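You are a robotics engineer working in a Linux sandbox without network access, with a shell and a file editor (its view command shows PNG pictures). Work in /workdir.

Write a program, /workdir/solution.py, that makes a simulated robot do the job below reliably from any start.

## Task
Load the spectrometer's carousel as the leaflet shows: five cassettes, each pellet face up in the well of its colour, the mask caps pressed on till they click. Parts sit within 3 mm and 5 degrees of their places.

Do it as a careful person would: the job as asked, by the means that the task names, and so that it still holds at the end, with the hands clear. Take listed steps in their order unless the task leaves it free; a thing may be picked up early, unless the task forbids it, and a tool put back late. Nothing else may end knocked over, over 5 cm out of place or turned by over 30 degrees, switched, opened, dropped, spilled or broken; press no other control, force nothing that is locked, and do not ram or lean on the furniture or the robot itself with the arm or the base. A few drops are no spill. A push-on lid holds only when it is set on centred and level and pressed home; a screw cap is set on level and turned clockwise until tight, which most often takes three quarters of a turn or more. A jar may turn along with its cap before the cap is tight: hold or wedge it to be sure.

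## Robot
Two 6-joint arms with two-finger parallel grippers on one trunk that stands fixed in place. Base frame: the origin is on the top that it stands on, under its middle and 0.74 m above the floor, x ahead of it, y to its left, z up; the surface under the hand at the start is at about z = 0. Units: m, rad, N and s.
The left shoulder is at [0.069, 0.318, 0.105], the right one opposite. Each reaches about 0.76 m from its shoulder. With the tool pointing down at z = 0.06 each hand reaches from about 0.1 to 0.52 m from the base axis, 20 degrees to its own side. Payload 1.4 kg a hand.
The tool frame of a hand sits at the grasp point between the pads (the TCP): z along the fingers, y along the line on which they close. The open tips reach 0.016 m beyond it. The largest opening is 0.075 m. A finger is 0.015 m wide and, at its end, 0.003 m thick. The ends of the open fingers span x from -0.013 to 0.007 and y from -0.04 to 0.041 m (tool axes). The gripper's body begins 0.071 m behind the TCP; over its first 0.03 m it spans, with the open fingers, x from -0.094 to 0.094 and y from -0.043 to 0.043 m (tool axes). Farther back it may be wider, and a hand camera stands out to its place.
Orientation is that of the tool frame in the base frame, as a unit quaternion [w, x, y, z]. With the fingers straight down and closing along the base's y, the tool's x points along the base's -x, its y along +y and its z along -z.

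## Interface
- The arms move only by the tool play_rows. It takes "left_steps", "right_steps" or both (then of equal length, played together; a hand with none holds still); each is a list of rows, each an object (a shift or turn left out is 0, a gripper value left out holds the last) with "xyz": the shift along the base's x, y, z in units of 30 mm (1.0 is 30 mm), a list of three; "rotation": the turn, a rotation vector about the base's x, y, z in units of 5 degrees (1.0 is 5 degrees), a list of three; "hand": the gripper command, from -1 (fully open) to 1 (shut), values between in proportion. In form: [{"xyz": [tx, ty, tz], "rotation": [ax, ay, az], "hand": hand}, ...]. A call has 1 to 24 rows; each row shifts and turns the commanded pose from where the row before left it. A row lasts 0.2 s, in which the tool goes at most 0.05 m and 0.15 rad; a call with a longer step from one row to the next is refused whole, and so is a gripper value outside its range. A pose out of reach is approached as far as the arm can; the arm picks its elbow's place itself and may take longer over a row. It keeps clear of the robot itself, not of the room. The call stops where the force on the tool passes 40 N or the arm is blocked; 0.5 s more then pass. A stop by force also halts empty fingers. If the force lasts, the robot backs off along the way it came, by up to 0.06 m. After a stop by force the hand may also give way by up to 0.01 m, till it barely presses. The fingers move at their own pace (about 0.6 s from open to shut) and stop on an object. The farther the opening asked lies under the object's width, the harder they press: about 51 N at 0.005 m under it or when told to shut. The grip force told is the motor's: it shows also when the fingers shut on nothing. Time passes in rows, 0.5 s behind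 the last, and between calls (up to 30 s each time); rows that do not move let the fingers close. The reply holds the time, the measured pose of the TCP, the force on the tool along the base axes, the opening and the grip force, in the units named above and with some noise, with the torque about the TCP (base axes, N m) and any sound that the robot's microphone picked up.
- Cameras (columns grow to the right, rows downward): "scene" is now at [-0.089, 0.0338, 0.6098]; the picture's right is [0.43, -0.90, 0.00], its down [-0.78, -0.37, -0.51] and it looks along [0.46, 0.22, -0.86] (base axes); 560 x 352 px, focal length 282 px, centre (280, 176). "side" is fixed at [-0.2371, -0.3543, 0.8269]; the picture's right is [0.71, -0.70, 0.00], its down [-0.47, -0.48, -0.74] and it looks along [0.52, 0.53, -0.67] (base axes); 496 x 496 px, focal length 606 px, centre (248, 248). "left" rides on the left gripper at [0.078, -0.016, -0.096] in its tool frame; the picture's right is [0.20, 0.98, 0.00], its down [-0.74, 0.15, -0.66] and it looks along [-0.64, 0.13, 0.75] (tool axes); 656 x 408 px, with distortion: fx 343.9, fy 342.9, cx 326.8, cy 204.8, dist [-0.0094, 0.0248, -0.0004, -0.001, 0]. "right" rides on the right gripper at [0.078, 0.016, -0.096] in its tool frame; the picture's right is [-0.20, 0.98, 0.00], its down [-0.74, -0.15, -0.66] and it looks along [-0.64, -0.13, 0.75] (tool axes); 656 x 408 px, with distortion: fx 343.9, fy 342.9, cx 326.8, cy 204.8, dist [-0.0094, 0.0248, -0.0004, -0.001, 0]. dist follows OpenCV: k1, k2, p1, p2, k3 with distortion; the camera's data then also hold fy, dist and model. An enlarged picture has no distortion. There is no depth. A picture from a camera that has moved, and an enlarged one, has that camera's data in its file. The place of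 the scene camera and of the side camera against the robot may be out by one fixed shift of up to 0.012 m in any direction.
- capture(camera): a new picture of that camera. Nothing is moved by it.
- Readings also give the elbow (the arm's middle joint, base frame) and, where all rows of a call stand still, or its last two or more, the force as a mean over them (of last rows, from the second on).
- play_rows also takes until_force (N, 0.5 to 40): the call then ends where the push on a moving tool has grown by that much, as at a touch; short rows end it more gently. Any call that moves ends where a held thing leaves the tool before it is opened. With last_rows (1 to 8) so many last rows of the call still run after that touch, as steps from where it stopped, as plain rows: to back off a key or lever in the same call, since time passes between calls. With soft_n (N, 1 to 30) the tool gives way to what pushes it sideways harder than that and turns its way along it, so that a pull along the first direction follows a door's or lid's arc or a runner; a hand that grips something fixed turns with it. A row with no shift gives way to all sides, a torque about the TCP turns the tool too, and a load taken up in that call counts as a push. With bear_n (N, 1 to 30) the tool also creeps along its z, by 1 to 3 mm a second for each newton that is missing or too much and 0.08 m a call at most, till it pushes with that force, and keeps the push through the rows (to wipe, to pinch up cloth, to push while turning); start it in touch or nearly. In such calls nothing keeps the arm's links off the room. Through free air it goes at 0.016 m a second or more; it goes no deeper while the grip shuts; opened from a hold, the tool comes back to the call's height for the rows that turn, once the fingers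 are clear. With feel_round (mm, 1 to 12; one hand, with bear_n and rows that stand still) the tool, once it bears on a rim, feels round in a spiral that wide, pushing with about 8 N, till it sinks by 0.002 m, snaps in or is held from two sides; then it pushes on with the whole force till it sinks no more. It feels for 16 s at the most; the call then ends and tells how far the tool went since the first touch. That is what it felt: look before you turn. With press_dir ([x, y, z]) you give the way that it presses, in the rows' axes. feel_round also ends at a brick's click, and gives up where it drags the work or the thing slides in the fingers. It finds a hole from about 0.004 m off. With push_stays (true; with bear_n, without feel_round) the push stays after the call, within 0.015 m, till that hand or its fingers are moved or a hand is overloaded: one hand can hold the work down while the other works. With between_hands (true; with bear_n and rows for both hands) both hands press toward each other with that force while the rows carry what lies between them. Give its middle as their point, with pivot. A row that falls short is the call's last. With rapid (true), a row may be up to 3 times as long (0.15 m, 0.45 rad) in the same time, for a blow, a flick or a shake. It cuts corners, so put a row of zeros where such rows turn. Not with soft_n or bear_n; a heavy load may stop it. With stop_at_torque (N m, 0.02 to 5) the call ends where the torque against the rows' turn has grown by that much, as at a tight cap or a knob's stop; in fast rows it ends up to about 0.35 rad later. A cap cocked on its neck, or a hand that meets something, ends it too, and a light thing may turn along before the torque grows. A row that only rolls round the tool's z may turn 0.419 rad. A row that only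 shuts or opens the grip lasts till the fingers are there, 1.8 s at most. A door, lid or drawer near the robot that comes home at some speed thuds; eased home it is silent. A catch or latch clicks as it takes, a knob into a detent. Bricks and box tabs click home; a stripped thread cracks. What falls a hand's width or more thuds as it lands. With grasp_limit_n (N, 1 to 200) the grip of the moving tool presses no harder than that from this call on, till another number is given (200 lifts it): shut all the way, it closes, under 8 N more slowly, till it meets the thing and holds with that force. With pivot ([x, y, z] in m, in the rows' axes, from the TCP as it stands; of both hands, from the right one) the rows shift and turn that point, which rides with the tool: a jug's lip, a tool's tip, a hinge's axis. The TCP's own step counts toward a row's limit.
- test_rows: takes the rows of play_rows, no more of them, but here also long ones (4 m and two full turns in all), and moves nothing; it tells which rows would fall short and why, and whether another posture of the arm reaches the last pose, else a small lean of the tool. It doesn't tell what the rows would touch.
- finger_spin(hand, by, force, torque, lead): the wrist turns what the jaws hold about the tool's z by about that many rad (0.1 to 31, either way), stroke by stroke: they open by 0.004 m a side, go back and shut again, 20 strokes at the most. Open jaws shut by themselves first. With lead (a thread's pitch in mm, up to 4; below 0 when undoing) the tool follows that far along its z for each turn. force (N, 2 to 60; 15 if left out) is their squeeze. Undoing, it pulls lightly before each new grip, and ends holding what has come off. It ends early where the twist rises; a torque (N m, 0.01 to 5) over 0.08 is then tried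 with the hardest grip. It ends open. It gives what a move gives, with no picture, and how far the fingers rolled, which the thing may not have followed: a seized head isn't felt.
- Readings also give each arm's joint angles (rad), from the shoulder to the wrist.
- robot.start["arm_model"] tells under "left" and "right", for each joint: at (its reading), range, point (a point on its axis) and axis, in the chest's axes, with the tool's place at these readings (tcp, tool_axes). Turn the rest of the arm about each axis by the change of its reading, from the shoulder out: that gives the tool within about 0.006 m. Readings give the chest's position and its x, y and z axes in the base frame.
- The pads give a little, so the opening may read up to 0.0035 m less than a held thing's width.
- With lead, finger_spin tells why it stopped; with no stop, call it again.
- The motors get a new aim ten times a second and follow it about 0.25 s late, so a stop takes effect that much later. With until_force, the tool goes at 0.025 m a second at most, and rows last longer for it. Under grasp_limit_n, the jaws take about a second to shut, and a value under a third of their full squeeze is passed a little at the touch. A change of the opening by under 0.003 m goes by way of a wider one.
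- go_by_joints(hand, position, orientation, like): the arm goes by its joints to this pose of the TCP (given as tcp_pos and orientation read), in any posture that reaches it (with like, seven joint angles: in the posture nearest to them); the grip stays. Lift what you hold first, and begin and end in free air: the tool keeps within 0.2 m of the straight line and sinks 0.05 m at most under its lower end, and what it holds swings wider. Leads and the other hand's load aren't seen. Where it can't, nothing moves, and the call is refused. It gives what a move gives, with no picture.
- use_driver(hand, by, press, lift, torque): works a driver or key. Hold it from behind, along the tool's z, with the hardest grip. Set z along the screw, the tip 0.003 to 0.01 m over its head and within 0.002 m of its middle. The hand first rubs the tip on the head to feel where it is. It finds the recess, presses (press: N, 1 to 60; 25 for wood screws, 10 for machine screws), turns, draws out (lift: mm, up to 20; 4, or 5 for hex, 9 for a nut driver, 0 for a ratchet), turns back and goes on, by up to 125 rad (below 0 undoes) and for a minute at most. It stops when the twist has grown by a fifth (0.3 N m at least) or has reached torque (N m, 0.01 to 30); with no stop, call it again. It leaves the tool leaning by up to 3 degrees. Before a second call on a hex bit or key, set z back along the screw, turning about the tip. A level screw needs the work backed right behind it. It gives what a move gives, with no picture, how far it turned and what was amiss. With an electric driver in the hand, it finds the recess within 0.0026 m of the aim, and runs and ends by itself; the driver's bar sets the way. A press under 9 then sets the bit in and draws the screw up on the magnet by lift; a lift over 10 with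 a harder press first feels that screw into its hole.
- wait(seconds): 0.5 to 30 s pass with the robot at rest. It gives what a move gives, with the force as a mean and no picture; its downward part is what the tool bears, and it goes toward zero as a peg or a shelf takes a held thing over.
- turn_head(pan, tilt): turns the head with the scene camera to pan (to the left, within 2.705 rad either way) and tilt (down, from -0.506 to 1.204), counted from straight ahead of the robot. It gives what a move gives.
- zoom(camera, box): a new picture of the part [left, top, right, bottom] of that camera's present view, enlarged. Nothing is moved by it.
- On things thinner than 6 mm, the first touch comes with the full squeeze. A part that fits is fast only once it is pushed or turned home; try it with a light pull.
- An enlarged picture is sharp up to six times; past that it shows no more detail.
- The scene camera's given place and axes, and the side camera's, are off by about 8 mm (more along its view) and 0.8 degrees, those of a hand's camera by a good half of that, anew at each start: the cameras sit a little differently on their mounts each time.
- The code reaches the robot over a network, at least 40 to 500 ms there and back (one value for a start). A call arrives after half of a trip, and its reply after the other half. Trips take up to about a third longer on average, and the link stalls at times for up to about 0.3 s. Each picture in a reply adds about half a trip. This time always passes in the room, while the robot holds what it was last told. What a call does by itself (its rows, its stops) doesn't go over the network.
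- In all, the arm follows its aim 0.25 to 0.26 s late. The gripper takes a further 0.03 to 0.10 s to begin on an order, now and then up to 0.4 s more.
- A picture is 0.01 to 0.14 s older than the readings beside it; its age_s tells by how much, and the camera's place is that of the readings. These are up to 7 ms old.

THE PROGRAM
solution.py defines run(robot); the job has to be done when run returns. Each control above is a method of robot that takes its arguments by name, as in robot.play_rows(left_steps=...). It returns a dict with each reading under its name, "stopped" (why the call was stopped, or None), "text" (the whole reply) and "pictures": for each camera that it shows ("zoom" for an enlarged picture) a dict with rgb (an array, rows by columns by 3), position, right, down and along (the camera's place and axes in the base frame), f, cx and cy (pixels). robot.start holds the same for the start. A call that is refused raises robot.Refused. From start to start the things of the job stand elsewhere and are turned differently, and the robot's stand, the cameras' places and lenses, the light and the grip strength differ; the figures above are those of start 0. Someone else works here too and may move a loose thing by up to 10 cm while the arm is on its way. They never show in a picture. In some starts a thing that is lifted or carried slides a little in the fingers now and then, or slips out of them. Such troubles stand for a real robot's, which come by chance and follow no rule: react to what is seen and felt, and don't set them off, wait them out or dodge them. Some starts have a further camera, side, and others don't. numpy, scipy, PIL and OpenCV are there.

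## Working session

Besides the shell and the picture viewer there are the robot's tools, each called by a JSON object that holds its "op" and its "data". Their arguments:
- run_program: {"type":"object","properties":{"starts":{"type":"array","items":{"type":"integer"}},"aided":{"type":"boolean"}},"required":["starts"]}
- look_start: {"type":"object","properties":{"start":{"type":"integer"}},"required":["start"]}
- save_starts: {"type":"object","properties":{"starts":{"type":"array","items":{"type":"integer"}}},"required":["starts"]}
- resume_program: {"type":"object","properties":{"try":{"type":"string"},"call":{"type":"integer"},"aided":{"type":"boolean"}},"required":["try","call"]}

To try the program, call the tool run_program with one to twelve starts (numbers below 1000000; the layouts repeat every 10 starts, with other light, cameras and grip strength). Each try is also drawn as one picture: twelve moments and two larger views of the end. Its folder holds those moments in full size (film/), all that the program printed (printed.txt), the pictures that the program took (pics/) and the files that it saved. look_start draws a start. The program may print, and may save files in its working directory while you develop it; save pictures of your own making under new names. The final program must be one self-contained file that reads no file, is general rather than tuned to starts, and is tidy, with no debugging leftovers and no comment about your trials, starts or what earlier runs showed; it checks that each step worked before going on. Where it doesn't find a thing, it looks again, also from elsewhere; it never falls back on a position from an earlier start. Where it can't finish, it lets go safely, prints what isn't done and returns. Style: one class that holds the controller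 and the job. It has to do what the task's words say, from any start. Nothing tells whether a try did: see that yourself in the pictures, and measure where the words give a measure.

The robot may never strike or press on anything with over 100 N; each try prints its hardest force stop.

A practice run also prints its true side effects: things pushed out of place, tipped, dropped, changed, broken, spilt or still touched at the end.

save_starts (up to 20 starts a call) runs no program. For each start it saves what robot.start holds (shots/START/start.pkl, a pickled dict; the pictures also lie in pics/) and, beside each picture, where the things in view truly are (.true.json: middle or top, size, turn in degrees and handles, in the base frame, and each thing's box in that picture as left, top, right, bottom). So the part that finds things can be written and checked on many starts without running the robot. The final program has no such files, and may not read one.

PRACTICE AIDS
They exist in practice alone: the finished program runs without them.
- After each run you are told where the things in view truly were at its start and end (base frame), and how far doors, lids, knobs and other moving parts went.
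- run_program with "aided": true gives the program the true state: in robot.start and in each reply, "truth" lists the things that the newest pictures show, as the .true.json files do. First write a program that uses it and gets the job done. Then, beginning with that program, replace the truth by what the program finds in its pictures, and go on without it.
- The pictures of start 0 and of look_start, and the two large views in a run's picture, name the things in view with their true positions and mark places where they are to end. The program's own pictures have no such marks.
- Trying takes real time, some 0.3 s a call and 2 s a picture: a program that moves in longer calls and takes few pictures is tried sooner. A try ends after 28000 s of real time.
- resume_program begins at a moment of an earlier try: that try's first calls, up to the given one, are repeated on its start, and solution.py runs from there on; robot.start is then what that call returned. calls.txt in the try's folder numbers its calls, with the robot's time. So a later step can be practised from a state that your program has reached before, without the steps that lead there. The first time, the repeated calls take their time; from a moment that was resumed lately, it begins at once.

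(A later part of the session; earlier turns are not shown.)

```bash
cd /workdir; ls -d */047* 2>/dev/null; ls -d 047* 2>/dev/null; for d in $(ls -d */047* 2>/dev/null); do echo == $d; ls $d; cat $d/printed.txt; done
```

```text
runs/047_start110
runs/047_start111
runs/047_start112
runs/047_start113
runs/047_start114
runs/047_start115
runs/047_start116
runs/047_start117
runs/047_start118
runs/047_start119
== runs/047_start110
calls.txt
film.png
printed.txt
solution.py
Mishap: the left arm stopped: stopped in row 9 (left hand): the held thing left the tool; the commanded pose is now the measured one
Mishap: a support lies otherwise than it seemed
Mishap: the hand doesn't come to rest at a support
== runs/047_start111
calls.txt
film.png
printed.txt
solution.py
Mishap: the hand doesn't come to rest at a body
Mishap: a body needs another stroke
Mishap: a support isn't where it was
Mishap: a support lies otherwise than it seemed
Mishap: a support lies otherwise than it seemed
Mishap: a support lies otherwise than it seemed
Mishap: left hand would fall short: row 23 (row 23: the arm would meet the robot's body; short by 0.004 m and 0.0 rad; no clear posture reaches the last pose from here; it does with the tool turned by [-0.192, 0.175, 0.0] rad about the base axes)
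Mishap: left hand would fall short: row 24 (row 24: the arm would meet the robot's body; short by 0.007 m and 0.017 rad; no clear posture reaches the last pose from here; it does with the tool turned by [-0.227, 0.14, 0.0] rad about the base axes)
== runs/047_start112
calls.txt
film.png
printed.txt
solution.py
Mishap: a body needs another grasp
Mishap: a support isn't where it was
Mishap: the pellet in the fingers isn't recognised
== runs/047_start113
calls.txt
film.png
printed.txt
solution.py
Mishap: the pellet in the fingers isn't recognised
Mishap: the left arm stopped: stopped in row 3 (left hand): the force on the tool passed its limit at 40 N (the readings are from after the stop); the commanded pose is now the measured one
Mishap: the left arm stopped: it fell short
== runs/047_start114
calls.txt
film.png
printed.txt
solution.py
Mishap: the left arm stopped: it fell short
Mishap: the left arm stopped: it fell short
Mishap: right hand would fall short: row 1, 2, 3, 4, 6, 7, 8 (row 1: the arm would meet the other arm; short by 0.012 m and 0.0 rad; no clear posture reaches the last pose from here; it does with the tool turned by [-0.227, 0.105, -0.07] rad about the base axes)
Mishap: the left arm stopped: it fell short
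Mishap: right hand would fall short: row 6, 7, 8, 9, 10 (row 6: the arm would meet the other arm; short by 0.018 m and 0.052 rad; no clear posture reaches the last pose from here; it does with the tool turned by [-0.227, 0.105, -0.07] rad about the base axes)
== runs/047_start115
calls.txt
film.png
printed.txt
solution.py
Mishap: the right arm stopped: it fell short
Mishap: the pellet in the black well doesn't sit right
Mishap: the fingers missed a pellet
Mishap: the fingers missed a pellet
Mishap: the fingers missed a pellet
Mishap: the fingers missed a pellet
== runs/047_start116
calls.txt
film.png
printed.txt
solution.py
Mishap: left hand would fall short: row 19 (row 19: the arm would meet the robot's body; short by 0.005 m and 0.052 rad; no clear posture reaches the last pose from here)
Mishap: left hand would fall short: row 8 (row 8: the arm would meet the robot's body; short by 0.009 m and 0.0 rad; no clear posture reaches the last pose from here; it does with the tool turned by [-0.157, 0.209, 0.017] rad about the base axes)
Mishap: left hand would fall short: row 12 (row 12: the arm would meet the robot's body; short by 0.005 m and 0.0 rad; no clear posture reaches the last pose from here; it does with the tool turned by [0.017, 0.262, 0.0] rad about the base axes)
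== runs/047_start117
calls.txt
film.png
printed.txt
solution.py
Mishap: the fingers missed a pellet
Mishap: a pellet isn't where it was
== runs/047_start118
calls.txt
film.png
printed.txt
solution.py
Mishap: the left arm stopped: stopped in row 9 (left hand): the held thing left the tool; the commanded pose is now the measured one
Mishap: a support slipped out of the fingers
Mishap: a support lies otherwise than it seemed
== runs/047_start119
calls.txt
film.png
printed.txt
solution.py
```

```bash
cd /workdir; cat dev/build.sh dev/t_dbg.py; wc dev/src/*
```

```text
#!/bin/sh
# build.sh [tail.py]: assembles solution.py; with a tail, a practice version
cd /workdir/dev; cat src/*.py "$@" > ../solution.py; python3 -m py_compile ../solution.py && wc -l ../solution.py; rm -rf ../__pycache__


import pickle,time,traceback,zlib
np.set_printoptions(precision=1,suppress=True,linewidth=200)
class Spy:
    def __init__(s,robot,L): s.r=robot; s.L=L; s.start=robot.start; s.Refused=robot.Refused; s.n=0; s.calls=[]; s.keys=set(); s.truth=robot.start.get('truth') or []
    def __getattr__(s,name):
        f=getattr(s.r,name)
        def g(**k):
            s.n+=1; r=f(**k)
            if r.get('truth') and name!='test_rows': s.truth=r['truth']
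            if 'pictures' in r and r['pictures']: s.pic=r['pictures']
            if 'heard' in r['text']: s.L.say('   ~ %s %s'%(name,[l for l in r['text'].split('\n') if 'heard' in l]))
            if name=='play_rows' and (r['stopped'] or 'heard' in r['text'] and 'snap' not in r['text']): s.L.say('   !! %s | %s'%(r['stopped'],[l for l in r['text'].split('\n') if 'heard' in l]),True)
            if name=='play_rows' and r['stopped'] and 'limit' in r['stopped']: s.L.say('   ?? '+repr(r['text']))
            if name in('play_rows','go_by_joints'):
                odd=[l[:200] for l in r['text'].split('\n') if (l.split(':')[0] not in s.keys or ' row' in l) and 'heard' not in l]; s.keys.update(l.split(':')[0] for l in odd)
                if odd and s.n>6: s.L.say('   ## %s %s'%(name,odd))
            if name=='go_by_joints' and s.L.command.get(k['hand']) is not None:
                a=k['hand']; q=s.L.joints(a); s.L.say('   sync %s moved %.1f'%(a,norm(np.array(r[a+'_tcp_pos'])-s.L.reading[a+'_tcp_pos'])*1e3)) if norm(np.array(r[a+'_tcp_pos'])-s.L.reading[a+'_tcp_pos'])>.003 else 0
            if name=='play_rows': s.calls.append((s.n,s.L.tag,len(list(k.values())[0]),{a:b for a,b in r.items() if a not in('pictures','text','truth')}))
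            return r
        return g
class Debug(CarouselLoader):
    def __init__(s,robot):
        s.tag=''; s.t0=time.time(); s.out=open('trace.txt','w'); s.logf=open('log.pkl','wb'); s.views=0; s.depth=0
        pickle.dump(robot.start,s.logf); super().__init__(Spy(robot,s))
    def say(s,t,loud=False):
        t='[%d v%d] %s'%(s.robot.n,s.views,t); s.out.write(t+'\n'); s.out.flush()
        if loud: print(t[:170])
    def snap(s):
        d={k:v for k,v in s.__dict__.items() if k not in('robot','out','logf','last_view','reading')}
        for k in('doubt','inland','votes','off_table','clues'): d[k]=np.float16(d[k])
        d['last_view']={k:v and Record(joints=getattr(v,'joints',None)) for k,v in s.last_view.items()}
        d['reading']={k:v for k,v in s.reading.items() if k not in('pictures','truth','arm_model')}
        return zlib.compress(pickle.dumps(d),1)
    def picture(s,camera,box=None):
        st=s.snap(); v=super().picture(camera,box); pic=dict(s.robot.pic['zoom' if box else camera]); pic['png']=cv2.imencode('.png',pic.pop('rgb'))[1]
        pickle.dump(dict(cam=camera,tag=s.tag,pic=pic,state=st,truth=s.robot.truth,call=s.robot.n),s.logf); s.logf.flush(); s.views+=1
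        if s.views%50==0: s.logf=open('log%d.pkl'%(s.views//50),'wb')
        return v
    def name(s,t): return '%s%s%s'%('' if t.colour=='plain' else t.colour+' ',t.kind,s.foot(t)[:2]*1e3)+('~%s'%t.axis if t.axis[2]<.5 else '')
    def look(s,camera,discover=(),box=None,focus=None):
        before=list(s.things); v=super().look(camera,discover,box,focus)
        s.say('  look %s seen %d new %s lost %s missing %s'%(camera,len(v.seen),[s.name(t) for t in s.things if t not in before] if camera!='scene' else '',[s.name(t) for t in before if t not in s.things],s.missing()))
        return v
    def near(s,p,kind):
        T=[t for t in s.robot.truth if kind in t['name'].replace('pellet support','support')]
        if not T: return ''
        t=min(T,key=lambda t:norm(np.array(t['centre'])-p)); return 'truth%s tilt %s'%(np.array(t['centre'])*1e3,t['tilt']) if norm(np.array(t['centre'])-p)<.05 else ''
    def desc(s,p):
        pl,ax=s.pose(p.arm,p.joints); return '%s %s cost %.1f lean %.2f open %.0f q %s'%(p.arm,s.name(p.hold.part),p.cost,np.arccos(-ax[2,2]),p.opening*1e3,np.degrees(p.joints).round())
    def pick(s,p):
        s.tag='pick'; s.say('PICK %s%s'%(s.desc(p),(' ASIDE' if p.hold.aside else '')+(' axis %s'%p.hold.part.axis if p.hold.part.axis[2]<.5 else ''))); super().pick(p); h=s.held[p.arm]
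        s.say('  held w %.1f foot err %s'%(s.reading[p.arm+'_opening']*1e3,(h.foot-p.hold.foot)*1e3))
    def drag(s,p):
        s.tag='drag'; s.say('DRAG %s F%.0f stroke %s %s'%(s.desc(p),p.force,p.stroke*1e3,s.near(s.top(p.hold.part),p.hold.part.kind))); super().drag(p); s.say('  dragged '+s.near(s.top(p.hold.part),p.hold.part.kind))
    def sight(s,p):
        d=super().sight(p); s.say('  sight %s q %.2f %s'%(d*1e3,p.hold.part.fit.quality,s.near(s.top(p.hold.part),p.hold.part.kind))); return d
    def settle(s,arm,point,target,tol,ahead=0.0):
        def err(a): pl,ax=s.pose(arm,s.joints(arm)+a*SHOULDER); return (pl+ax@point-target)*1e3
        n=s.robot.n; e=err(ahead); a=super().settle(arm,point,target,tol,ahead); s.say('  settle %s -> %s in %d'%(e,err(a),s.robot.n-n)); return a
    def measure_hold(s,view):
        h=s.held[view.camera]; f,a=h.foot.copy(),h.axis.copy(); super().measure_hold(view); h=s.held[view.camera]; p,ax=s.held_pose(view.camera)
        s.say('  hold dfoot %s daxis %s at %s %s'%((h.foot-f)*1e3,np.degrees(h.axis-a),(p+ax*KINDS[h.part.kind].height/2)*1e3,s.near(p,h.part.kind)))
    def insert(s,arm,well):
        s.tag='insert'; s.say('INSERT %s %s'%(s.held[arm].part.kind,s.name(well))); super().insert(arm,well)
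    def enter(s,arm,goal,seat,height):
        super().enter(arm,goal,seat,height); s.say('  entered %s (mouth %.0f)'%((s.held_pose(arm)[0]-seat)*1e3,height*1e3))
    def seat(s,arm,goal,seat):
        if s.held[arm].part.kind=='cap': s.say('  before press: snapped %s body %s'%(s.snapped,s.near(seat,'body')))
        try: super().seat(arm,goal,seat)
        finally: s.say('  seated %s snap %s F %s %s'%((s.held_pose(arm)[0]-seat)*1e3,s.snapped,s.reading[arm+'_ft_force'],s.near(seat+UP*.01,s.held[arm].part.kind)))
    def sits_right(s,stance,well,floor):
        part=well.stack[-1]
        try: return super().sits_right(stance,well,floor)
        finally: s.say('  check off %s lean %s q %.2f %s'%((s.foot(part)-s.foot(well))[:2]*1e3,np.degrees(part.fit.axis[:2]),part.fit.quality,s.near(s.top(part),part.kind)))
    def overlook(s,c,r): s.tag='overlook'; s.say('OVERLOOK %s %.0f'%(c*1e3,r*1e3)); super().overlook(c,r)
    def discover_perched(s,views,kind,c,r):
        t=time.time(); before=list(s.things); super().discover_perched(views,kind,c,r)
        s.say('  perched %s in %d views: %s %.0fs'%(kind,len(views),['%s z %.0f axis %s'%(s.name(p),s.ground(p)[2]*1e3,np.round(p.axis*100)) for p in s.things if p not in before],time.time()-t))
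    def set_aside(s,arm): s.tag='aside'; s.say('ASIDE'); super().set_aside(arm)
    def plan_aside(s,arm):
        t=time.time(); p=super().plan_aside(arm); s.say('  spot %s'%(p and '%s axis %s fall %.2f lean %.2f'%(p.spot*1e3,p.axis,p.fall,np.arccos(-s.pose(arm,p.joints)[1][2,2])))+' %.1fs'%(time.time()-t)); return p
    def explore(s): s.tag='explore'; s.say('EXPLORE %s'%s.missing()); super().explore()
    def calibrate(s,arm):
        if arm in s.calibrated: return
        s.tag='cal'; s.say('CALIBRATE '+arm); super().calibrate(arm); e=s.state[BLOCK[arm]]; s.say('  base %s off %s mount %s'%(e[SHIFT]*1e3,np.degrees(e[OFFSET]),e[MOUNT_SHIFT]*1e3))
    def recover(s): s.say('RECOVER '+traceback.format_exc().strip().split('\n')[-1][:200]); super().recover()
    def lookouts(s,st,thing,floor):
        t=time.time(); r=super().lookouts(st,thing,floor); p=s.pose(st.arm,st.joints)[0]; s.say('  lookouts %s %.1fs'%([(s.pose(st.arm,j)[0]-p)*1e3 for j in r],time.time()-t)); return r
import builtins
def print(*a):
    if not str(a[0]).startswith('Mishap'): builtins.print(*a)
def run(robot):
    L=Debug(robot)
    try: L.load()
    except Exception: L.say(traceback.format_exc()); print(traceback.format_exc()[-600:])
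    L.say('END stacks %s real %.0f sim %.0f'%([len(w.stack) for w in L.loose('well')],time.time()-L.t0,L.reading['clock']),True)
    pickle.dump(L.robot.calls,open('calls.pkl','wb')); pickle.dump(L.snap(),open('end.pkl','wb'))
   230   1581  10916 dev/src/a_head.py
    91    605   5182 dev/src/b_model.py
   325   2494  20241 dev/src/c_vision.py
   432   3073  25882 dev/src/d_map.py
   137    893   7817 dev/src/e_motion.py
   293   2395  18904 dev/src/f_plan.py
   252   1590  14235 dev/src/g_skill.py
   255   1489  13710 dev/src/h_job.py
     4      3     51 dev/src/z_run.py
  2019  14123 116938 total
```

```bash
cd /workdir/dev; cat src/a_head.py src/b_model.py
```

```text
"""Loads the spectrometer's carousel in the leaflet's order: bodies, supports, pellets, mask caps.

Every thing is found by fitting its outline to the edges in a picture. One Kalman filter holds the
places of the things together with the errors of the arms and cameras, so each picture also
calibrates the robot. Lengths are in metres, angles in radians; the table top is z = 0.
"""
from itertools import islice, product
from types import SimpleNamespace as Record

import cv2
import numpy as np
from scipy.spatial.transform import Rotation

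UP = np.array([0.0, 0.0, 1.0])

# The arms. Joints: swing, shoulder, elbow, wrist pitch, wrist yaw, roll.
SIDE = {"left": 1, "right": -1}
FOOT = {arm: np.array([0.06, 0.3 * side, 0.0]) for arm, side in SIDE.items()}
LINKS = ((2, (0.02, 0, 0.105)), (1, (0, 0, 0.264)), (1, (-0.06, 0, 0.245)),
         (1, (0, 0, 0.074)), (0, (0, 0, 0)), (2, (0.044, 0, 0.1663)))
LINK_RADII = np.array([40, 40, 40, 40, 40, 40, 40, 40, 50, 62, 62, 52, 40, 40, 40]) / 1000
LOWER = np.array([-2.53, -1.49, 0.55, -1.49, -1.49, -2.01])
UPPER = np.array([2.53, 2.01, 3.0, 1.49, 1.49, 2.01])
STIFFNESS = np.array([80.0, 80.0, 80.0, 10.0, 10.0, 10.0])
LAG = np.array([0.007, 0.005, 0.006, 0.018, 0.016, 0.011])
LAG_PER_LOAD = np.array([0.0, 0.0027, 0.0024, 0.0, 0.0, 0.0])
SWING, SHOULDER = np.eye(6)[:2]
FOLDED = np.array([0.0, -0.62, 2.08, 1.42, 0.0, 0.0])
WIDEST = 0.075
PAD = np.array([-0.003, 0.0, 0.016])
FINGERTIP = np.array([0.005, 0.039, 0.016])
LEANS = np.arange(-0.6, 1.05, 0.1)
HEADINGS = np.radians(np.arange(-150, 151, 10))
CRUISE = 0.058
STEADY_ELBOW = 0.72

# The robot's own guard: balls (x, y, z, radius) on one side of the hand, the first two on its finger, are
# kept from rods (end, end, radius) in the pole and the feet.
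GUARDED = np.array([(-6, 0, -9, 24), (-9, 7, -61, 32), (-78, 44, -73, 31), (-5, 33, -72, 18),
                    (-44, 0, -110, 40), (-44, 0, -160, 38)]) / 1000
OWN_PARTS = [((0.03, 0, 0), (-0.166, 0, 0.55), 0.016), ((0, 0, 0.02), (0, 0, 0.024), 0.047)]
OWN_PARTS += [(foot + (0, -0.072, 0.044), foot + (0, 0.072, 0.044), 0.03) for foot in FOOT.values()]
OWN_PARTS += [(foot, foot + 0.105 * UP, 0.025) for foot in FOOT.values()]

# What the filter holds for each camera, with the spread expected before any picture.
SHIFT, TILT, MOUNT_SHIFT, MOUNT_TURN = slice(0, 3), slice(3, 6), slice(6, 9), slice(9, 12)
OFFSET, FLEX, DRIFT = slice(12, 18), slice(18, 24), slice(24, 30)
ARM_SPREAD = np.r_[0.015, 0.015, 0.006, 0.012, 0.012, 0.0, 0.004, 0.004, 0.006, [0.01] * 3,
                   0.02, 0.012, 0.012, 0.05, 0.05, 0.05, 0.0, 0.001, 0.001, 0.015, 0.015, 0.0,
                   0.002, 0.001, 0.001, 0.002, 0.002, 0.002]
SCENE_SPREAD = np.r_[0.002, 0.002, 0.008, 0.002, 0.002, 0.002, 0.006, 0.006, 0.01, [0.012] * 3]
GATE = 4.5
BLOCK = {"left": slice(0, 30), "right": slice(30, 60), "scene": slice(60, 72)}

# The map of bare table.
CELL = 0.01
GROUND = np.dstack(np.meshgrid(np.arange(-0.75, 1.05, CELL), np.arange(-1.25, 1.25, CELL), [0.0],
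                               indexing="ij"))


def shape(radius, height, circles, under=None, wall=(), chamfer=0.0, **more):
    """A round thing, with points on its edges as seen from above and, turned over, from below.

    Circles are (radius, height, side): 0 on top, 1 outside, -1 inside; its rim is the first.
    """
    spans = {0: np.arange(0, 360, 10), 1: np.arange(-80, 81, 10), -1: np.arange(120, 241, 10)}
    flank = np.linspace(*wall) if wall else np.zeros(0)
    r, z, angle, side, flank = np.moveaxis([
        [(r, z, np.radians(angle), side, 0) for r, z, side in edges for angle in spans[side]]
        + [(radius, z, 0, 0, hand) for z in heights for hand in (-1, 1)]
        for edges, heights in ((circles, flank), (under or circles, height - flank))], -1, 0)
    return Record(radius=radius, height=height, edges=np.array([r, z, chamfer * (z == chamfer)]), angle=angle[0],
                  side=side[0], flank=flank[0], rim=np.arange(r.shape[1]) < 36, **more)


# face: radius at which the colour shows; hold: height of the fingertips on the part; drag: the push
# (N) under which it slides without tipping; entries and seat: heights of its foot in the carousel
# where it meets a guide and where it rests.
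KINDS = {
    "well": shape(0.033, 0.008, [(0.033, 0.008, 0), (0.0285, 0.008, 0), (0.0265, 0.006, -1), (0.033, 0.0, 1)],
                  face=0.031, seat=0.022),
    "body": shape(0.026, 0.032, [(0.02255, 0.032, 0), (0.02085, 0.032, 0), (0.026, 0.0241, 1), (0.026, 0.002, 1)],
                  [(0.0244, 0.032, 0), (0.0244, 0.032, 0), (0.026, 0.0079, 1), (0.02255, 0.0, 1)],
                  (0.004, 0.022, 5), 0.002, face=0.0217, hold=0.011, drag=0.4, entries=[0.030], seat=0.022),
    "support": shape(0.01945, 0.039, [(0.01945, 0.039, 0), (0.01745, 0.039, 0), (0.01945, 0.0025, 1)],
                     [(0.01945, 0.0365, 0), (0.017, 0.039, 0), (0.01945, 0.0, 1)],
                     (0.005, 0.036, 9), 0.0025, face=0.008, hold=0.0295, drag=1.0, entries=[0.054], seat=0.026),
    "pellet": shape(0.0157, 0.0107, [(0.0157, 0.0107, 0), (0.0158, 0.0054, 1)], [(0.0158, 0.0107, 0), (0.0157, 0.0, 1)],
                    (0.006, 0.01, 2), face=0.008, hold=0.0035, drag=6.0, entries=[0.065], seat=0.062),
    "cap": shape(0.0273, 0.0306, [(0.0273, 0.0306, 0), (0.0146, 0.0306, 0), (0.0273, 0.0008, 1)],
                 [(0.0273, 0.0306, 0), (0.0248, 0.0306, 0), (0.0273, 0.0, 1)],
                 (0.003, 0.028, 7), face=0.021, hold=0.012, drag=2.0, entries=[0.067, 0.054], seat=0.046),
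}
ORDER = ("body", "support", "pellet", "cap")
PITCH_RADIUS, DISC_RADIUS, HEAP_RADIUS = 0.07, 0.108, 0.14
LYING = [np.array([np.cos(angle), np.sin(angle), 0.0]) for angle in np.radians(np.arange(0, 360, 8))]
ROLLING, NUDGE = 0.006, 0.005
PATIENCE = 36

# Redness, yellowness and brightness against the table's.
TONES = {"green": (-0.72, 0.16, -0.17), "black": (-0.03, -0.16, -1.15), "orange": (0.45, 0.56, -0.22),
         "white": (-0.06, -0.13, 0.33), "red": (0.74, -0.03, -0.9)}


def norm(vectors):
    return np.linalg.norm(vectors, axis=-1)


def unit(vectors):
    return vectors / (norm(vectors)[..., None] + 1e-12)


def wrapped(angle):
    return (angle + np.pi) % (2 * np.pi) - np.pi


def from_rod(points, start, end):
    """The distances of points from a straight piece between two ends."""
    along = np.subtract(end, start)
    share = ((points - start) * along).sum(-1) / (along * along).sum(-1)
    return norm(points - start - share.clip(0, 1)[..., None] * along)


def depth_in(cells):
    """How far each cell of the map lies within a set of them; outside, it is negative."""
    inside, outside = (cv2.distanceTransform(np.uint8(mask), cv2.DIST_L2, 5) for mask in (cells != 0, cells == 0))
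    return CELL * (inside - outside)


def bump(place, radius):
    """A weight for each cell of the map that fades away round a place."""
    return np.exp(-(norm((GROUND - place)[..., :2]) / radius) ** 2)


def any_plan(plans):
    return next(filter(None, plans), None)


def cheapest(plans):
    return min(filter(None, plans), key=lambda plan: plan.cost, default=None)


def spin(vector):
    return Rotation.from_rotvec(vector).as_matrix()


def turn(axis, angle):
    """Rotation matrices about the x, y or z axis (0, 1, 2)."""
    matrix = np.zeros(np.shape(angle) + (3, 3))
    i, j = (axis + 1) % 3, (axis + 2) % 3
    matrix[..., axis, axis] = 1
    matrix[..., i, i] = matrix[..., j, j] = np.cos(angle)
    matrix[..., j, i], matrix[..., i, j] = np.sin(angle), -np.sin(angle)
    return matrix


def attitude(heading, lean, roll=0.0):
    """Tool axes with the fingers leaning from straight down toward a heading."""
    return turn(2, heading) @ turn(1, np.pi - lean) @ turn(2, roll)


def folded(joints, share=1.0):
    """A posture drawn in toward the folded one, at the same swing."""
    return joints + share * (FOLDED - joints) * (1 - SWING)


def half_height(form, upward):
    """Half the height that a thing takes up when its axis has this upward part."""
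    return form.height / 2 * abs(upward) + form.radius * np.sqrt(np.maximum(0.0, 1 - upward ** 2))


def resting(axis):
    """The nearest of the ways in which a thing's axis can point when it rests on the table."""
    return np.sign(axis[2]) * UP if abs(axis[2]) > 0.5 else unit(axis * (1, 1, 0))


def held_as(part, foot, axis, aside=False):
    """A part's place in a tool's frame, with the lean of the tool at which the part is upright."""
    axis = unit(axis * (1, 0, 1))
    return Record(part=part, foot=foot, axis=axis, lean=np.arctan2(-axis[0], -axis[2]), aside=aside)


def forward(joints):
    """The ends of the links, the TCP last, and the tool's axes, seen from the arm's foot."""
    axes, place, places = np.eye(3), np.zeros(3), []
    for j, (axis, link) in enumerate(LINKS):
        axes = axes @ turn(axis, joints[..., j])
        place = place + axes @ link
        places.append(place)
    return np.stack(places, -2), axes


def inverse(place, axes):
    """The elbow-up joints for a tool pose seen from the arm's foot; NaN where there are none."""
    wrist = place - axes @ LINKS[5][1]
    swing = np.arctan2(wrist[..., 1], wrist[..., 0])
    local = turn(2, -swing) @ axes
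    pitch = (np.arctan2(local[..., 0, 2], local[..., 2, 2]) + 1) % (2 * np.pi) - 1
    out = norm(wrist[..., :2]) - 0.02 - 0.074 * np.sin(pitch)
    high = wrist[..., 2] - 0.105 - 0.074 * np.cos(pitch)
    upper, fore = 0.264, np.hypot(0.06, 0.245)
    cosine = (out ** 2 + high ** 2 - upper ** 2 - fore ** 2) / (2 * upper * fore)
    bend = np.arccos(np.where(abs(cosine) <= 1, cosine, np.nan))
    shoulder = np.arctan2(out, high) - np.arctan2(fore * np.sin(bend), upper + fore * cosine)
    elbow = bend + np.arctan2(0.06, 0.245)
    return np.stack([swing, shoulder, elbow, pitch - shoulder - elbow,
                     -np.arcsin(np.clip(local[..., 1, 2], -1, 1)),
                     np.arctan2(local[..., 1, 0], local[..., 1, 1])], -1)


def weight(joints):
    """Roughly the torque of the arm's own weight on each joint (N m)."""
    pitch, yaw = joints[..., 1:4].sum(-1), joints[..., 4]
    wrist = np.sin(pitch) * (0.4 + 0.65 * np.cos(yaw))
    elbow = wrist + 4.0 * np.sin(joints[..., 1] + joints[..., 2] - 0.24)
    shoulder = elbow + 7.5 * np.sin(joints[..., 1])
    return np.stack([0 * yaw, shoulder, elbow, wrist, 0.65 * np.cos(pitch) * np.sin(yaw), 0 * yaw], -1)


def finger_points(opening):
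    """Points on the inner and outer faces of both fingers, in the tool's frame."""
    points = []
    for back in (0.0, 0.008, 0.018, 0.03, 0.044, 0.06, 0.076):
        width = 0.015 + 0.95 * back + 0.6 * max(0.0, back - 0.044)
        for x in np.linspace(0.005, 0.005 - width, 2 + int(width / 0.02)):
            points += [(x, opening / 2 + y, 0.016 - back) for y in (0.0, 0.003 + 0.33 * back)]
    return np.array(points), np.array(points) * (1, -1, 1)


class CarouselLoader:
    """The controller and the job."""

    def __init__(self, robot):
        self.robot, self.reading = robot, robot.start
        self.state = np.zeros(72)
        self.spread = np.diag(np.r_[ARM_SPREAD, ARM_SPREAD, SCENE_SPREAD] ** 2)
        self.things, self.shunned, self.calibrated, self.snapped = [], [], [], False
        self.surveys, self.searches, self.search_until = 0, 0, 10
        self.tumbled, self.least_elbow, self.guard_margin = set(), STEADY_ELBOW, 0.0
        self.mount, self.command, self.table_tones = {}, {}, {camera: [] for camera in BLOCK}
        self.bare = (abs(GROUND[..., :2] - (0.18, 0)) < (0.1, 0.17)).all(-1)
        self.votes, self.table, self.inland, self.off_table, self.clues = np.zeros((5,) + self.bare.shape)
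        self.doubt = np.ones(self.bare.shape)
        self.held, self.last_view = dict.fromkeys(SIDE), dict.fromkeys(SIDE)
        self.extra_lag = {arm: np.zeros((3, 6)) for arm in SIDE}
        for arm in SIDE:
            places, axes = forward(self.joints(arm))
            picture = robot.start["pictures"][arm]
            self.mount[arm] = (axes.T @ (picture["position"] - FOOT[arm] - places[-1]), axes.T @ self.axes_of(picture))

    # ---------------------------------------------------------------- the robot's true pose

    def joints(self, arm):
        read, sign = self.reading[arm + "_joint angles"], -SIDE[arm]
        return np.array([sign * read[0], read[1], read[3], read[4], sign * (read[5] - np.pi / 2), sign * read[6]])

    def chain(self, arm, joints, errors=None):
        """Where the ends of the links and the tool's axes truly are at these readings."""
        errors = self.state[BLOCK[arm]] if errors is None else errors
        places, axes = forward(joints + errors[OFFSET] + errors[DRIFT] + errors[FLEX] * weight(joints))
        tilt = spin(errors[TILT])
        return FOOT[arm] + errors[SHIFT] + places @ tilt.T, tilt @ axes

    def base(self, arm):
        return FOOT[arm] + self.state[BLOCK[arm]][SHIFT]

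    def polar(self, arm, points):
        """The bearing and the distance of points from an arm's base."""
        away = points - self.base(arm)
        return np.arctan2(away[..., 1], away[..., 0]), norm(away[..., :2])

    def pose(self, arm, joints=None, errors=None):
        places, axes = self.chain(arm, self.joints(arm) if joints is None else joints, errors)
        return places[..., -1, :], axes

    def solve(self, arm, place, axes):
        """The readings at which the tool truly has this pose; NaN where it is out of reach."""
        errors = self.state[BLOCK[arm]]
        tilt = spin(errors[TILT])
        unloaded = inverse((place - FOOT[arm] - errors[SHIFT]) @ tilt, tilt.T @ axes) - errors[OFFSET] - errors[DRIFT]
        joints = unloaded - errors[FLEX] * weight(unloaded - errors[FLEX] * weight(unloaded))
        return np.where(((joints >= LOWER) & (joints <= UPPER)).all(-1, keepdims=True), joints, np.nan)

    def jacobian(self, arm, joints, point):
        """How a point that rides with the tool moves with each joint."""
        places, axes = self.pose(arm, joints + 1e-5 * np.eye(7, 6))
        points = places + axes @ point
        return (points[:6] - points[6]).T / 1e-5

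    @staticmethod
    def hand_points(opening):
        """Balls (x, y, z, radius) that fill the hand, in the tool's frame."""
        fingers = np.pad(np.vstack(finger_points(opening)), ((0, 0), (0, 1)))
        palm = [(x, y, -0.073, 0.018) for x in (-0.085, -0.044, -0.003) for y in (-0.028, 0, 0.028)]
        motor = [(-0.044, 0, z, 0.034) for z in (-0.11, -0.14, -0.17)]
        stalk = [(x, 0, -0.12, 0.014) for x in (0.0, 0.03, 0.06)]
        return np.vstack([fingers, palm, motor, stalk])

    def body(self, arm, joints, opening=WIDEST, laden=True):
        """Balls that fill the hand, what it holds and, last, the links: their centres and radii."""
        places, axes = self.chain(arm, joints)
        balls = np.vstack([self.hand_points(opening), (0.091, -0.019 * SIDE[arm], -0.111, 0.019)])
        if self.held[arm] and laden:
            hold, form = self.held[arm], KINDS[self.held[arm].part.kind]
            rim = self.circle(hold.foot, form.radius, hold.axis)[::3]
            balls = np.vstack([balls, np.pad([*rim, *(rim + form.height * hold.axis)], ((0, 0), (0, 1)))])
        centres = places[..., -1:, :] + balls[:, :3] @ np.swapaxes(axes, -1, -2)
        shares = np.linspace(1, 0.2, 5)[:, None]
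        links = [places[..., j:j + 1, :] * (1 - shares) + places[..., j + 1:j + 2, :] * shares for j in (2, 1, 0)]
        return np.concatenate([centres, *links], -2), np.r_[balls[:, 3], LINK_RADII]

    def camera_pose(self, view, errors):
        if view.camera in SIDE:
            place, axes = self.pose(view.camera, view.joints, errors)
            eye, axes = place + axes @ self.mount[view.camera][0], axes @ self.mount[view.camera][1]
        else:
            eye, axes = view.given[0] + errors[SHIFT], spin(errors[TILT]) @ view.given[1]
        return eye + axes @ errors[MOUNT_SHIFT], axes @ spin(errors[MOUNT_TURN])

    def place_view(self, view):
        view.eye, view.axes = self.camera_pose(view, self.state[BLOCK[view.camera]])
```

```bash
cd /workdir/dev; cat src/h_job.py src/z_run.py
```

```text
    # ---------------------------------------------------------------- the job

    def missing(self):
        """The kinds of which fewer than five are known."""
        known = [thing.kind for thing in self.things] + [hold.part.kind for hold in self.held.values() if hold]
        return [kind for kind in ("cap", "support", "body", "pellet", "well") if known.count(kind) < 5]

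    def fallen_kinds(self):
        """The missing kinds of which a part may have come down anyhow."""
        return [kind for kind in self.missing() if kind in self.tumbled and "well" not in self.missing()]

    def park(self, swing):
        for arm in sorted(SIDE, key=lambda arm: -norm((self.joints(arm) - FOLDED)[1:])):
            self.travel(arm, FOLDED + SWING * SIDE[arm] * swing, alone=True)

    def survey(self):
        """Folds both arms aside, another way each time, and looks over the whole table with the scene camera."""
        self.surveys += 1
        self.park((1.7, 1.1, 0.1)[self.surveys % 3])
        size = np.array(self.robot.start["pictures"]["scene"]["rgb"].shape[1::-1])
        half = size / 2 * min(1, self.robot.start["pictures"]["scene"]["f"] / 620)
        middle = np.r_[size / 2 - half, size / 2 + half]
        low = np.r_[size[0] / 2 - 1.3 * half[0], size[1] - 2.6 * half[1], size[0] / 2 + 1.3 * half[0], size[1]]
        tiles = [(pan, 1.17, middle) for pan in (0.55, -0.55)] + [(pan, 0.76, middle) for pan in (-1.2, -0.6, 0, 0.6, 1.2)]
        tiles += [(1.6, 1.17, middle), (1.4, 1.2, low), (-1.4, 1.2, low), (-1.6, 1.17, middle)]
        for pan, tilt, box in tiles:
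            self.reading = self.robot.turn_head(pan=pan, tilt=tilt)
            self.look("scene", ("cap", "support", "body", "pellet", "well"),
                      [int(edge) for edge in np.clip(box, 0, np.tile(size, 2))])
        if self.loose("well"):
            self.reading = self.robot.turn_head(pan=float(np.arctan2(*self.carousel()[1::-1])), tilt=0.95)

    def clear_postures(self, arm, places, axes):
        """The postures for those of some tool poses that are within reach and clear of everything."""
        joints = self.solve(arm, places, axes)
        joints = joints[np.isfinite(joints).all(-1)]
        if len(joints):
            known, unknown, _ = self.gaps(arm, joints, WIDEST, self.obstacles())
            joints = joints[(known > 0.015) & (unknown > 0.015)]
        return joints

    def viewpoints(self, arm, bearings, reaches, headings):
        """Clear postures above the table, at all these combinations."""
        bearing, reach, heading = (grid.ravel() for grid in np.meshgrid(bearings, reaches, headings, indexing="ij"))
        places = self.base(arm) + reach[:, None] * turn(2, bearing)[..., 0] + 0.135 * UP
        return self.clear_postures(arm, places, attitude(bearing + heading, np.interp(reach, (0.3, 0.5), (0.05, 0.3))))

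    def vantage(self, arm, heading, centre, radius):
        """The posture at a heading from which a hand's camera sees most of a circle, or None."""
        def merit(posture):
            view = self.preview(arm, posture)
            self.cover_fingers(view, WIDEST)
            rim = self.project(view, self.circle(centre + 0.02 * UP, 0.8 * radius))[0]
            return self.open_at(view, rim).mean() + 0.6 * unit(view.eye - centre)[2]

        back, lean = np.array(list(product((-0.04, 0.0, 0.04, 0.08, 0.12), (-0.4, -0.2, 0.0, 0.2)))).T
        places = np.r_[centre[:2], 0.152] - np.outer(back, turn(2, heading)[:, 0])
        return max(self.clear_postures(arm, places, attitude(heading, lean)), key=merit, default=None)

    def calibrate(self, arm):
        """Shows a hand's camera the known things from several postures, which tells the arm's errors."""
        if arm in self.calibrated:
            return
        bearing, reach = self.polar(arm, self.carousel())
        reaches, views = min(reach, 0.44) * np.array([1, 0.85, 0.7, 0.55]), []
        postures = [FOLDED + SWING * bearing]
        for swing, heading in ((0, 0), (-0.25, 0.9), (0.25, -0.9)):
            postures += list(self.viewpoints(arm, bearing + swing, reaches, heading)[:1])
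        for posture in postures:
            self.travel(arm, posture, WIDEST)
            views.append(self.look(arm, self.missing()))
        self.find_fingertips(views)
        self.calibrated.append(arm)

    def overlook(self, centre, radius):
        """Looks down on a circle from several sides for a part that has fallen there.

        What several pictures agree on goes before what only one of them seems to show.
        """
        arm = self.nearest_arm(centre)
        self.calibrate(arm)
        views, known, doubtful = [], list(self.things), []
        for heading in np.linspace(-1.4, 1.4, 5) + 0.25 * np.sin(self.searches) + self.polar(arm, centre)[0]:
            if (posture := self.vantage(arm, heading, centre, radius)) is not None:
                self.travel(arm, posture, WIDEST)
                views.append(self.look(arm, self.missing()))
                doubtful = [thing for thing in self.things if thing not in known and thing.score < 2]
                if not self.fallen_kinds() and not doubtful:
                    return
        self.things = [thing for thing in self.things if thing not in doubtful]
        for kind in self.fallen_kinds() if views else ():
            self.discover_perched(views, kind, centre, radius)
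        self.things += [thing for thing in doubtful if thing.kind in self.missing()]

    def explore(self):
        """Looks with a hand's camera where a part may have fallen, or where most is still in doubt."""
        self.searches += 1
        if self.fallen_kinds() and (self.searches % 6 == 5 or self.doubt[self.cell(self.carousel())] > 0.4):
            self.doubt[norm((GROUND - self.carousel())[..., :2]) < DISC_RADIUS] = 0
            return self.overlook(self.carousel(), HEAP_RADIUS)
        if self.fallen_kinds() and self.searches % 3 == 1 and self.clues.max() > 2.5:
            clue = GROUND.reshape(-1, 3)[self.clues.argmax()]
            self.clues -= (self.clues.max() + 8) * bump(clue, 0.04)
            return self.overlook(clue, 0.045)
        if self.searches % 6 == 0:
            self.tumbled.update(kind for kind in ORDER if kind in self.missing() and self.searches > 6)
            return self.survey()
        doubt = self.doubt * self.table * (self.in_reach(GROUND) & ~self.taken())
        cells = np.argsort(-doubt, axis=None)[:1500]
        points, doubt, plans = GROUND.reshape(-1, 3)[cells] + 0.01 * UP, doubt.ravel()[cells], []
        for arm in SIDE:
            screens = [cylinder for cylinder in self.obstacles() if cylinder[4] > 0.015]
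            for joints in self.viewpoints(arm, np.arange(-2.4, 2.5, 0.3), (0.17, 0.3, 0.45), (0, -0.9, 0.9, -1.6, 1.6)):
                view = self.preview(arm, joints)
                pixels, depth = self.project(view, points)
                shown = (depth > 0.05) & (norm(points - view.eye) < 0.45) & self.open_at(view, pixels, 30)
                shown &= (pixels[:, 1] < 0.45 * view.size[1]) | (abs(pixels[:, 0] / view.size[0] - 0.5) > 0.35)
                gain = doubt[shown][~self.shadowed(view, points[shown], screens)].sum()
                gain *= (1 if arm in self.calibrated else 0.3) / (4 + norm(joints - self.joints(arm)))
                shunned = any(other == arm and norm(joints - posture) < 0.1 for other, posture in self.shunned)
                plans.append(Record(arm=arm, joints=joints, cost=-gain * (not shunned)))
        plan = cheapest(plans)
        self.shunned.append((plan.arm, plan.joints))
        self.calibrate(plan.arm)
        self.travel(plan.arm, plan.joints, WIDEST)
        self.look(plan.arm, self.missing())

    def next_wells(self):
        """The kind of part that is due, and the wells that lack it, the far ones first."""
        wells = sorted(self.loose("well"), key=lambda well: -self.polar(self.main_arm(), self.foot(well))[1])
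        stage = min(len(well.stack) for well in wells)
        return (ORDER[stage], [well for well in wells if len(well.stack) == stage]) if stage < len(ORDER) else (None, [])

    def fetch(self, kind, wells):
        """Takes up a part that is due, or makes one easier to take."""
        main = self.main_arm()
        parts = sorted(self.loose(kind), key=lambda part: part.failures + self.polar(main, self.foot(part))[1])
        parts = [part for part in parts if self.on_carousel(self.ground(part))] or parts
        pairs = [(part, well) for well in wells for part in parts if part.colour in ("plain", well.colour)]
        if not pairs:
            return self.explore()
        for self.least_elbow, self.guard_margin in ((STEADY_ELBOW, self.guard_margin), (LOWER[2], 0.0)):
            plan = any_plan(self.plan(part, well) for part, well in pairs[:5])
            if plan := plan or any_plan(self.plan_clearing(part) for part, _ in pairs[:5]):
                break
        else:
            for part in [part for other in ORDER for part in self.loose(other) if part.score < 2 or other == kind]:
                self.lose(part)
            raise RuntimeError(f"no hand can get at a {kind}")
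        if plan.arm not in self.calibrated:
            return self.calibrate(plan.arm)
        try:
            (self.pick if plan.stroke is None else self.drag)(plan)
        except RuntimeError:
            self.shunned.append((plan.arm, plan.joints))
            plan.hold.part.failures += 1
            self.guard_margin += 0.003
            if plan.hold.part.perched and not self.held[plan.arm]:
                self.lose(plan.hold.part)
            raise
        self.guard_margin = 0.0

    def deliver(self, arm, kind, wells):
        """Puts the held part in its well, or on the table where it has to be gripped anew."""
        hold = self.held[arm]
        wells = [well for well in wells if hold.part.kind == kind and hold.part.colour in ("plain", well.colour)]
        well = not hold.aside and next((well for well in wells if self.placing(hold, well)), None)
        if not well:
            return self.set_aside(arm)
        try:
            self.insert(arm, well)
        except RuntimeError:
            hold.part.failures += 1
            if self.held[arm]:
                self.held[arm].aside = hold.part.failures % 3 == 0
            raise

    def recover(self):
        """Lifts both hands clear after a mishap and notes what has left the fingers."""
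        for arm in SIDE:
            if self.held[arm] and self.reading[arm + "_opening"] < 0.008:
                self.suspect(self.pose(arm)[0])
                self.tumbled.add(self.held[arm].part.kind)
                self.held[arm] = None
            self.rise(arm, 0.11 if self.on_carousel(self.pose(arm)[0]) else CRUISE)

    def drop_stray_wells(self):
        """Drops from the map what was taken for a well but doesn't lie on a circle with the others."""
        wells = self.loose("well")
        feet = np.array([self.foot(well) for well in wells]).reshape(-1, 3)
        chords = 2 * PITCH_RADIUS * np.sin(np.radians([36, 72]))
        partners = (abs(norm(feet[:, None] - feet)[..., None] - chords) < 0.015).any(-1).sum(-1)
        for well, count in zip(wells, partners):
            if count < partners.max() - 1 and not well.stack:
                self.lose(well)

    def advance(self):
        """Does the next thing that the job needs."""
        arm = next((arm for arm in SIDE if self.held[arm]), None)
        self.drop_stray_wells()
        if not self.loose("well"):
            self.survey()
        elif self.main_arm() not in self.calibrated:
            self.calibrate(self.main_arm())
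        elif "well" in self.missing() or (self.missing() and self.searches < self.search_until and not arm):
            self.explore()
        elif arm:
            self.deliver(arm, *self.next_wells())
        else:
            self.fetch(*self.next_wells())

    def loaded(self):
        return sum(len(well.stack) for well in self.loose("well"))

    def attempt(self, action, *arguments):
        """Runs an action; after a mishap it lifts the hands clear. Tells whether it went through."""
        try:
            action(*arguments)
            return True
        except (RuntimeError, self.robot.Refused) as error:
            print(f"Mishap: {error}")
            if action != self.recover:
                self.attempt(self.recover)
            return False

    def begin(self):
        self.view_of("scene", self.robot.start["pictures"]["scene"])
        for arm in SIDE:
            self.take_up(arm)
        for arm in SIDE:
            self.follow(arm, self.eased([self.joints(arm), FOLDED + SWING * self.joints(arm)[0]]))

    def finish(self):
        """Sets down what is still held, takes the hands away and tells what is left undone."""
        for arm in SIDE:
            for _ in range(3):
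                if self.held[arm]:
                    self.attempt(self.set_aside, arm)
        self.attempt(self.park, 1.1)
        stacks = {well.colour: well.stack for well in self.loose("well")}
        for colour in TONES:
            lacking = ORDER[len(stacks.get(colour, ())):]
            if lacking:
                print(f"Not done: the {colour} well lacks its {', '.join(lacking)}.")
            elif not stacks[colour][-1].confirmed:
                print(f"Not sure: the cap in the {colour} well wasn't both heard to click and seen to sit right.")

    def load(self):
        self.attempt(self.begin)
        best = idle = 0
        while best < len(TONES) * len(ORDER) and idle < PATIENCE:
            self.attempt(self.advance)
            best, idle = (self.loaded(), 0) if self.loaded() > best else (best, idle + 1)
        self.finish()


def run(robot):
    CarouselLoader(robot).load()
```

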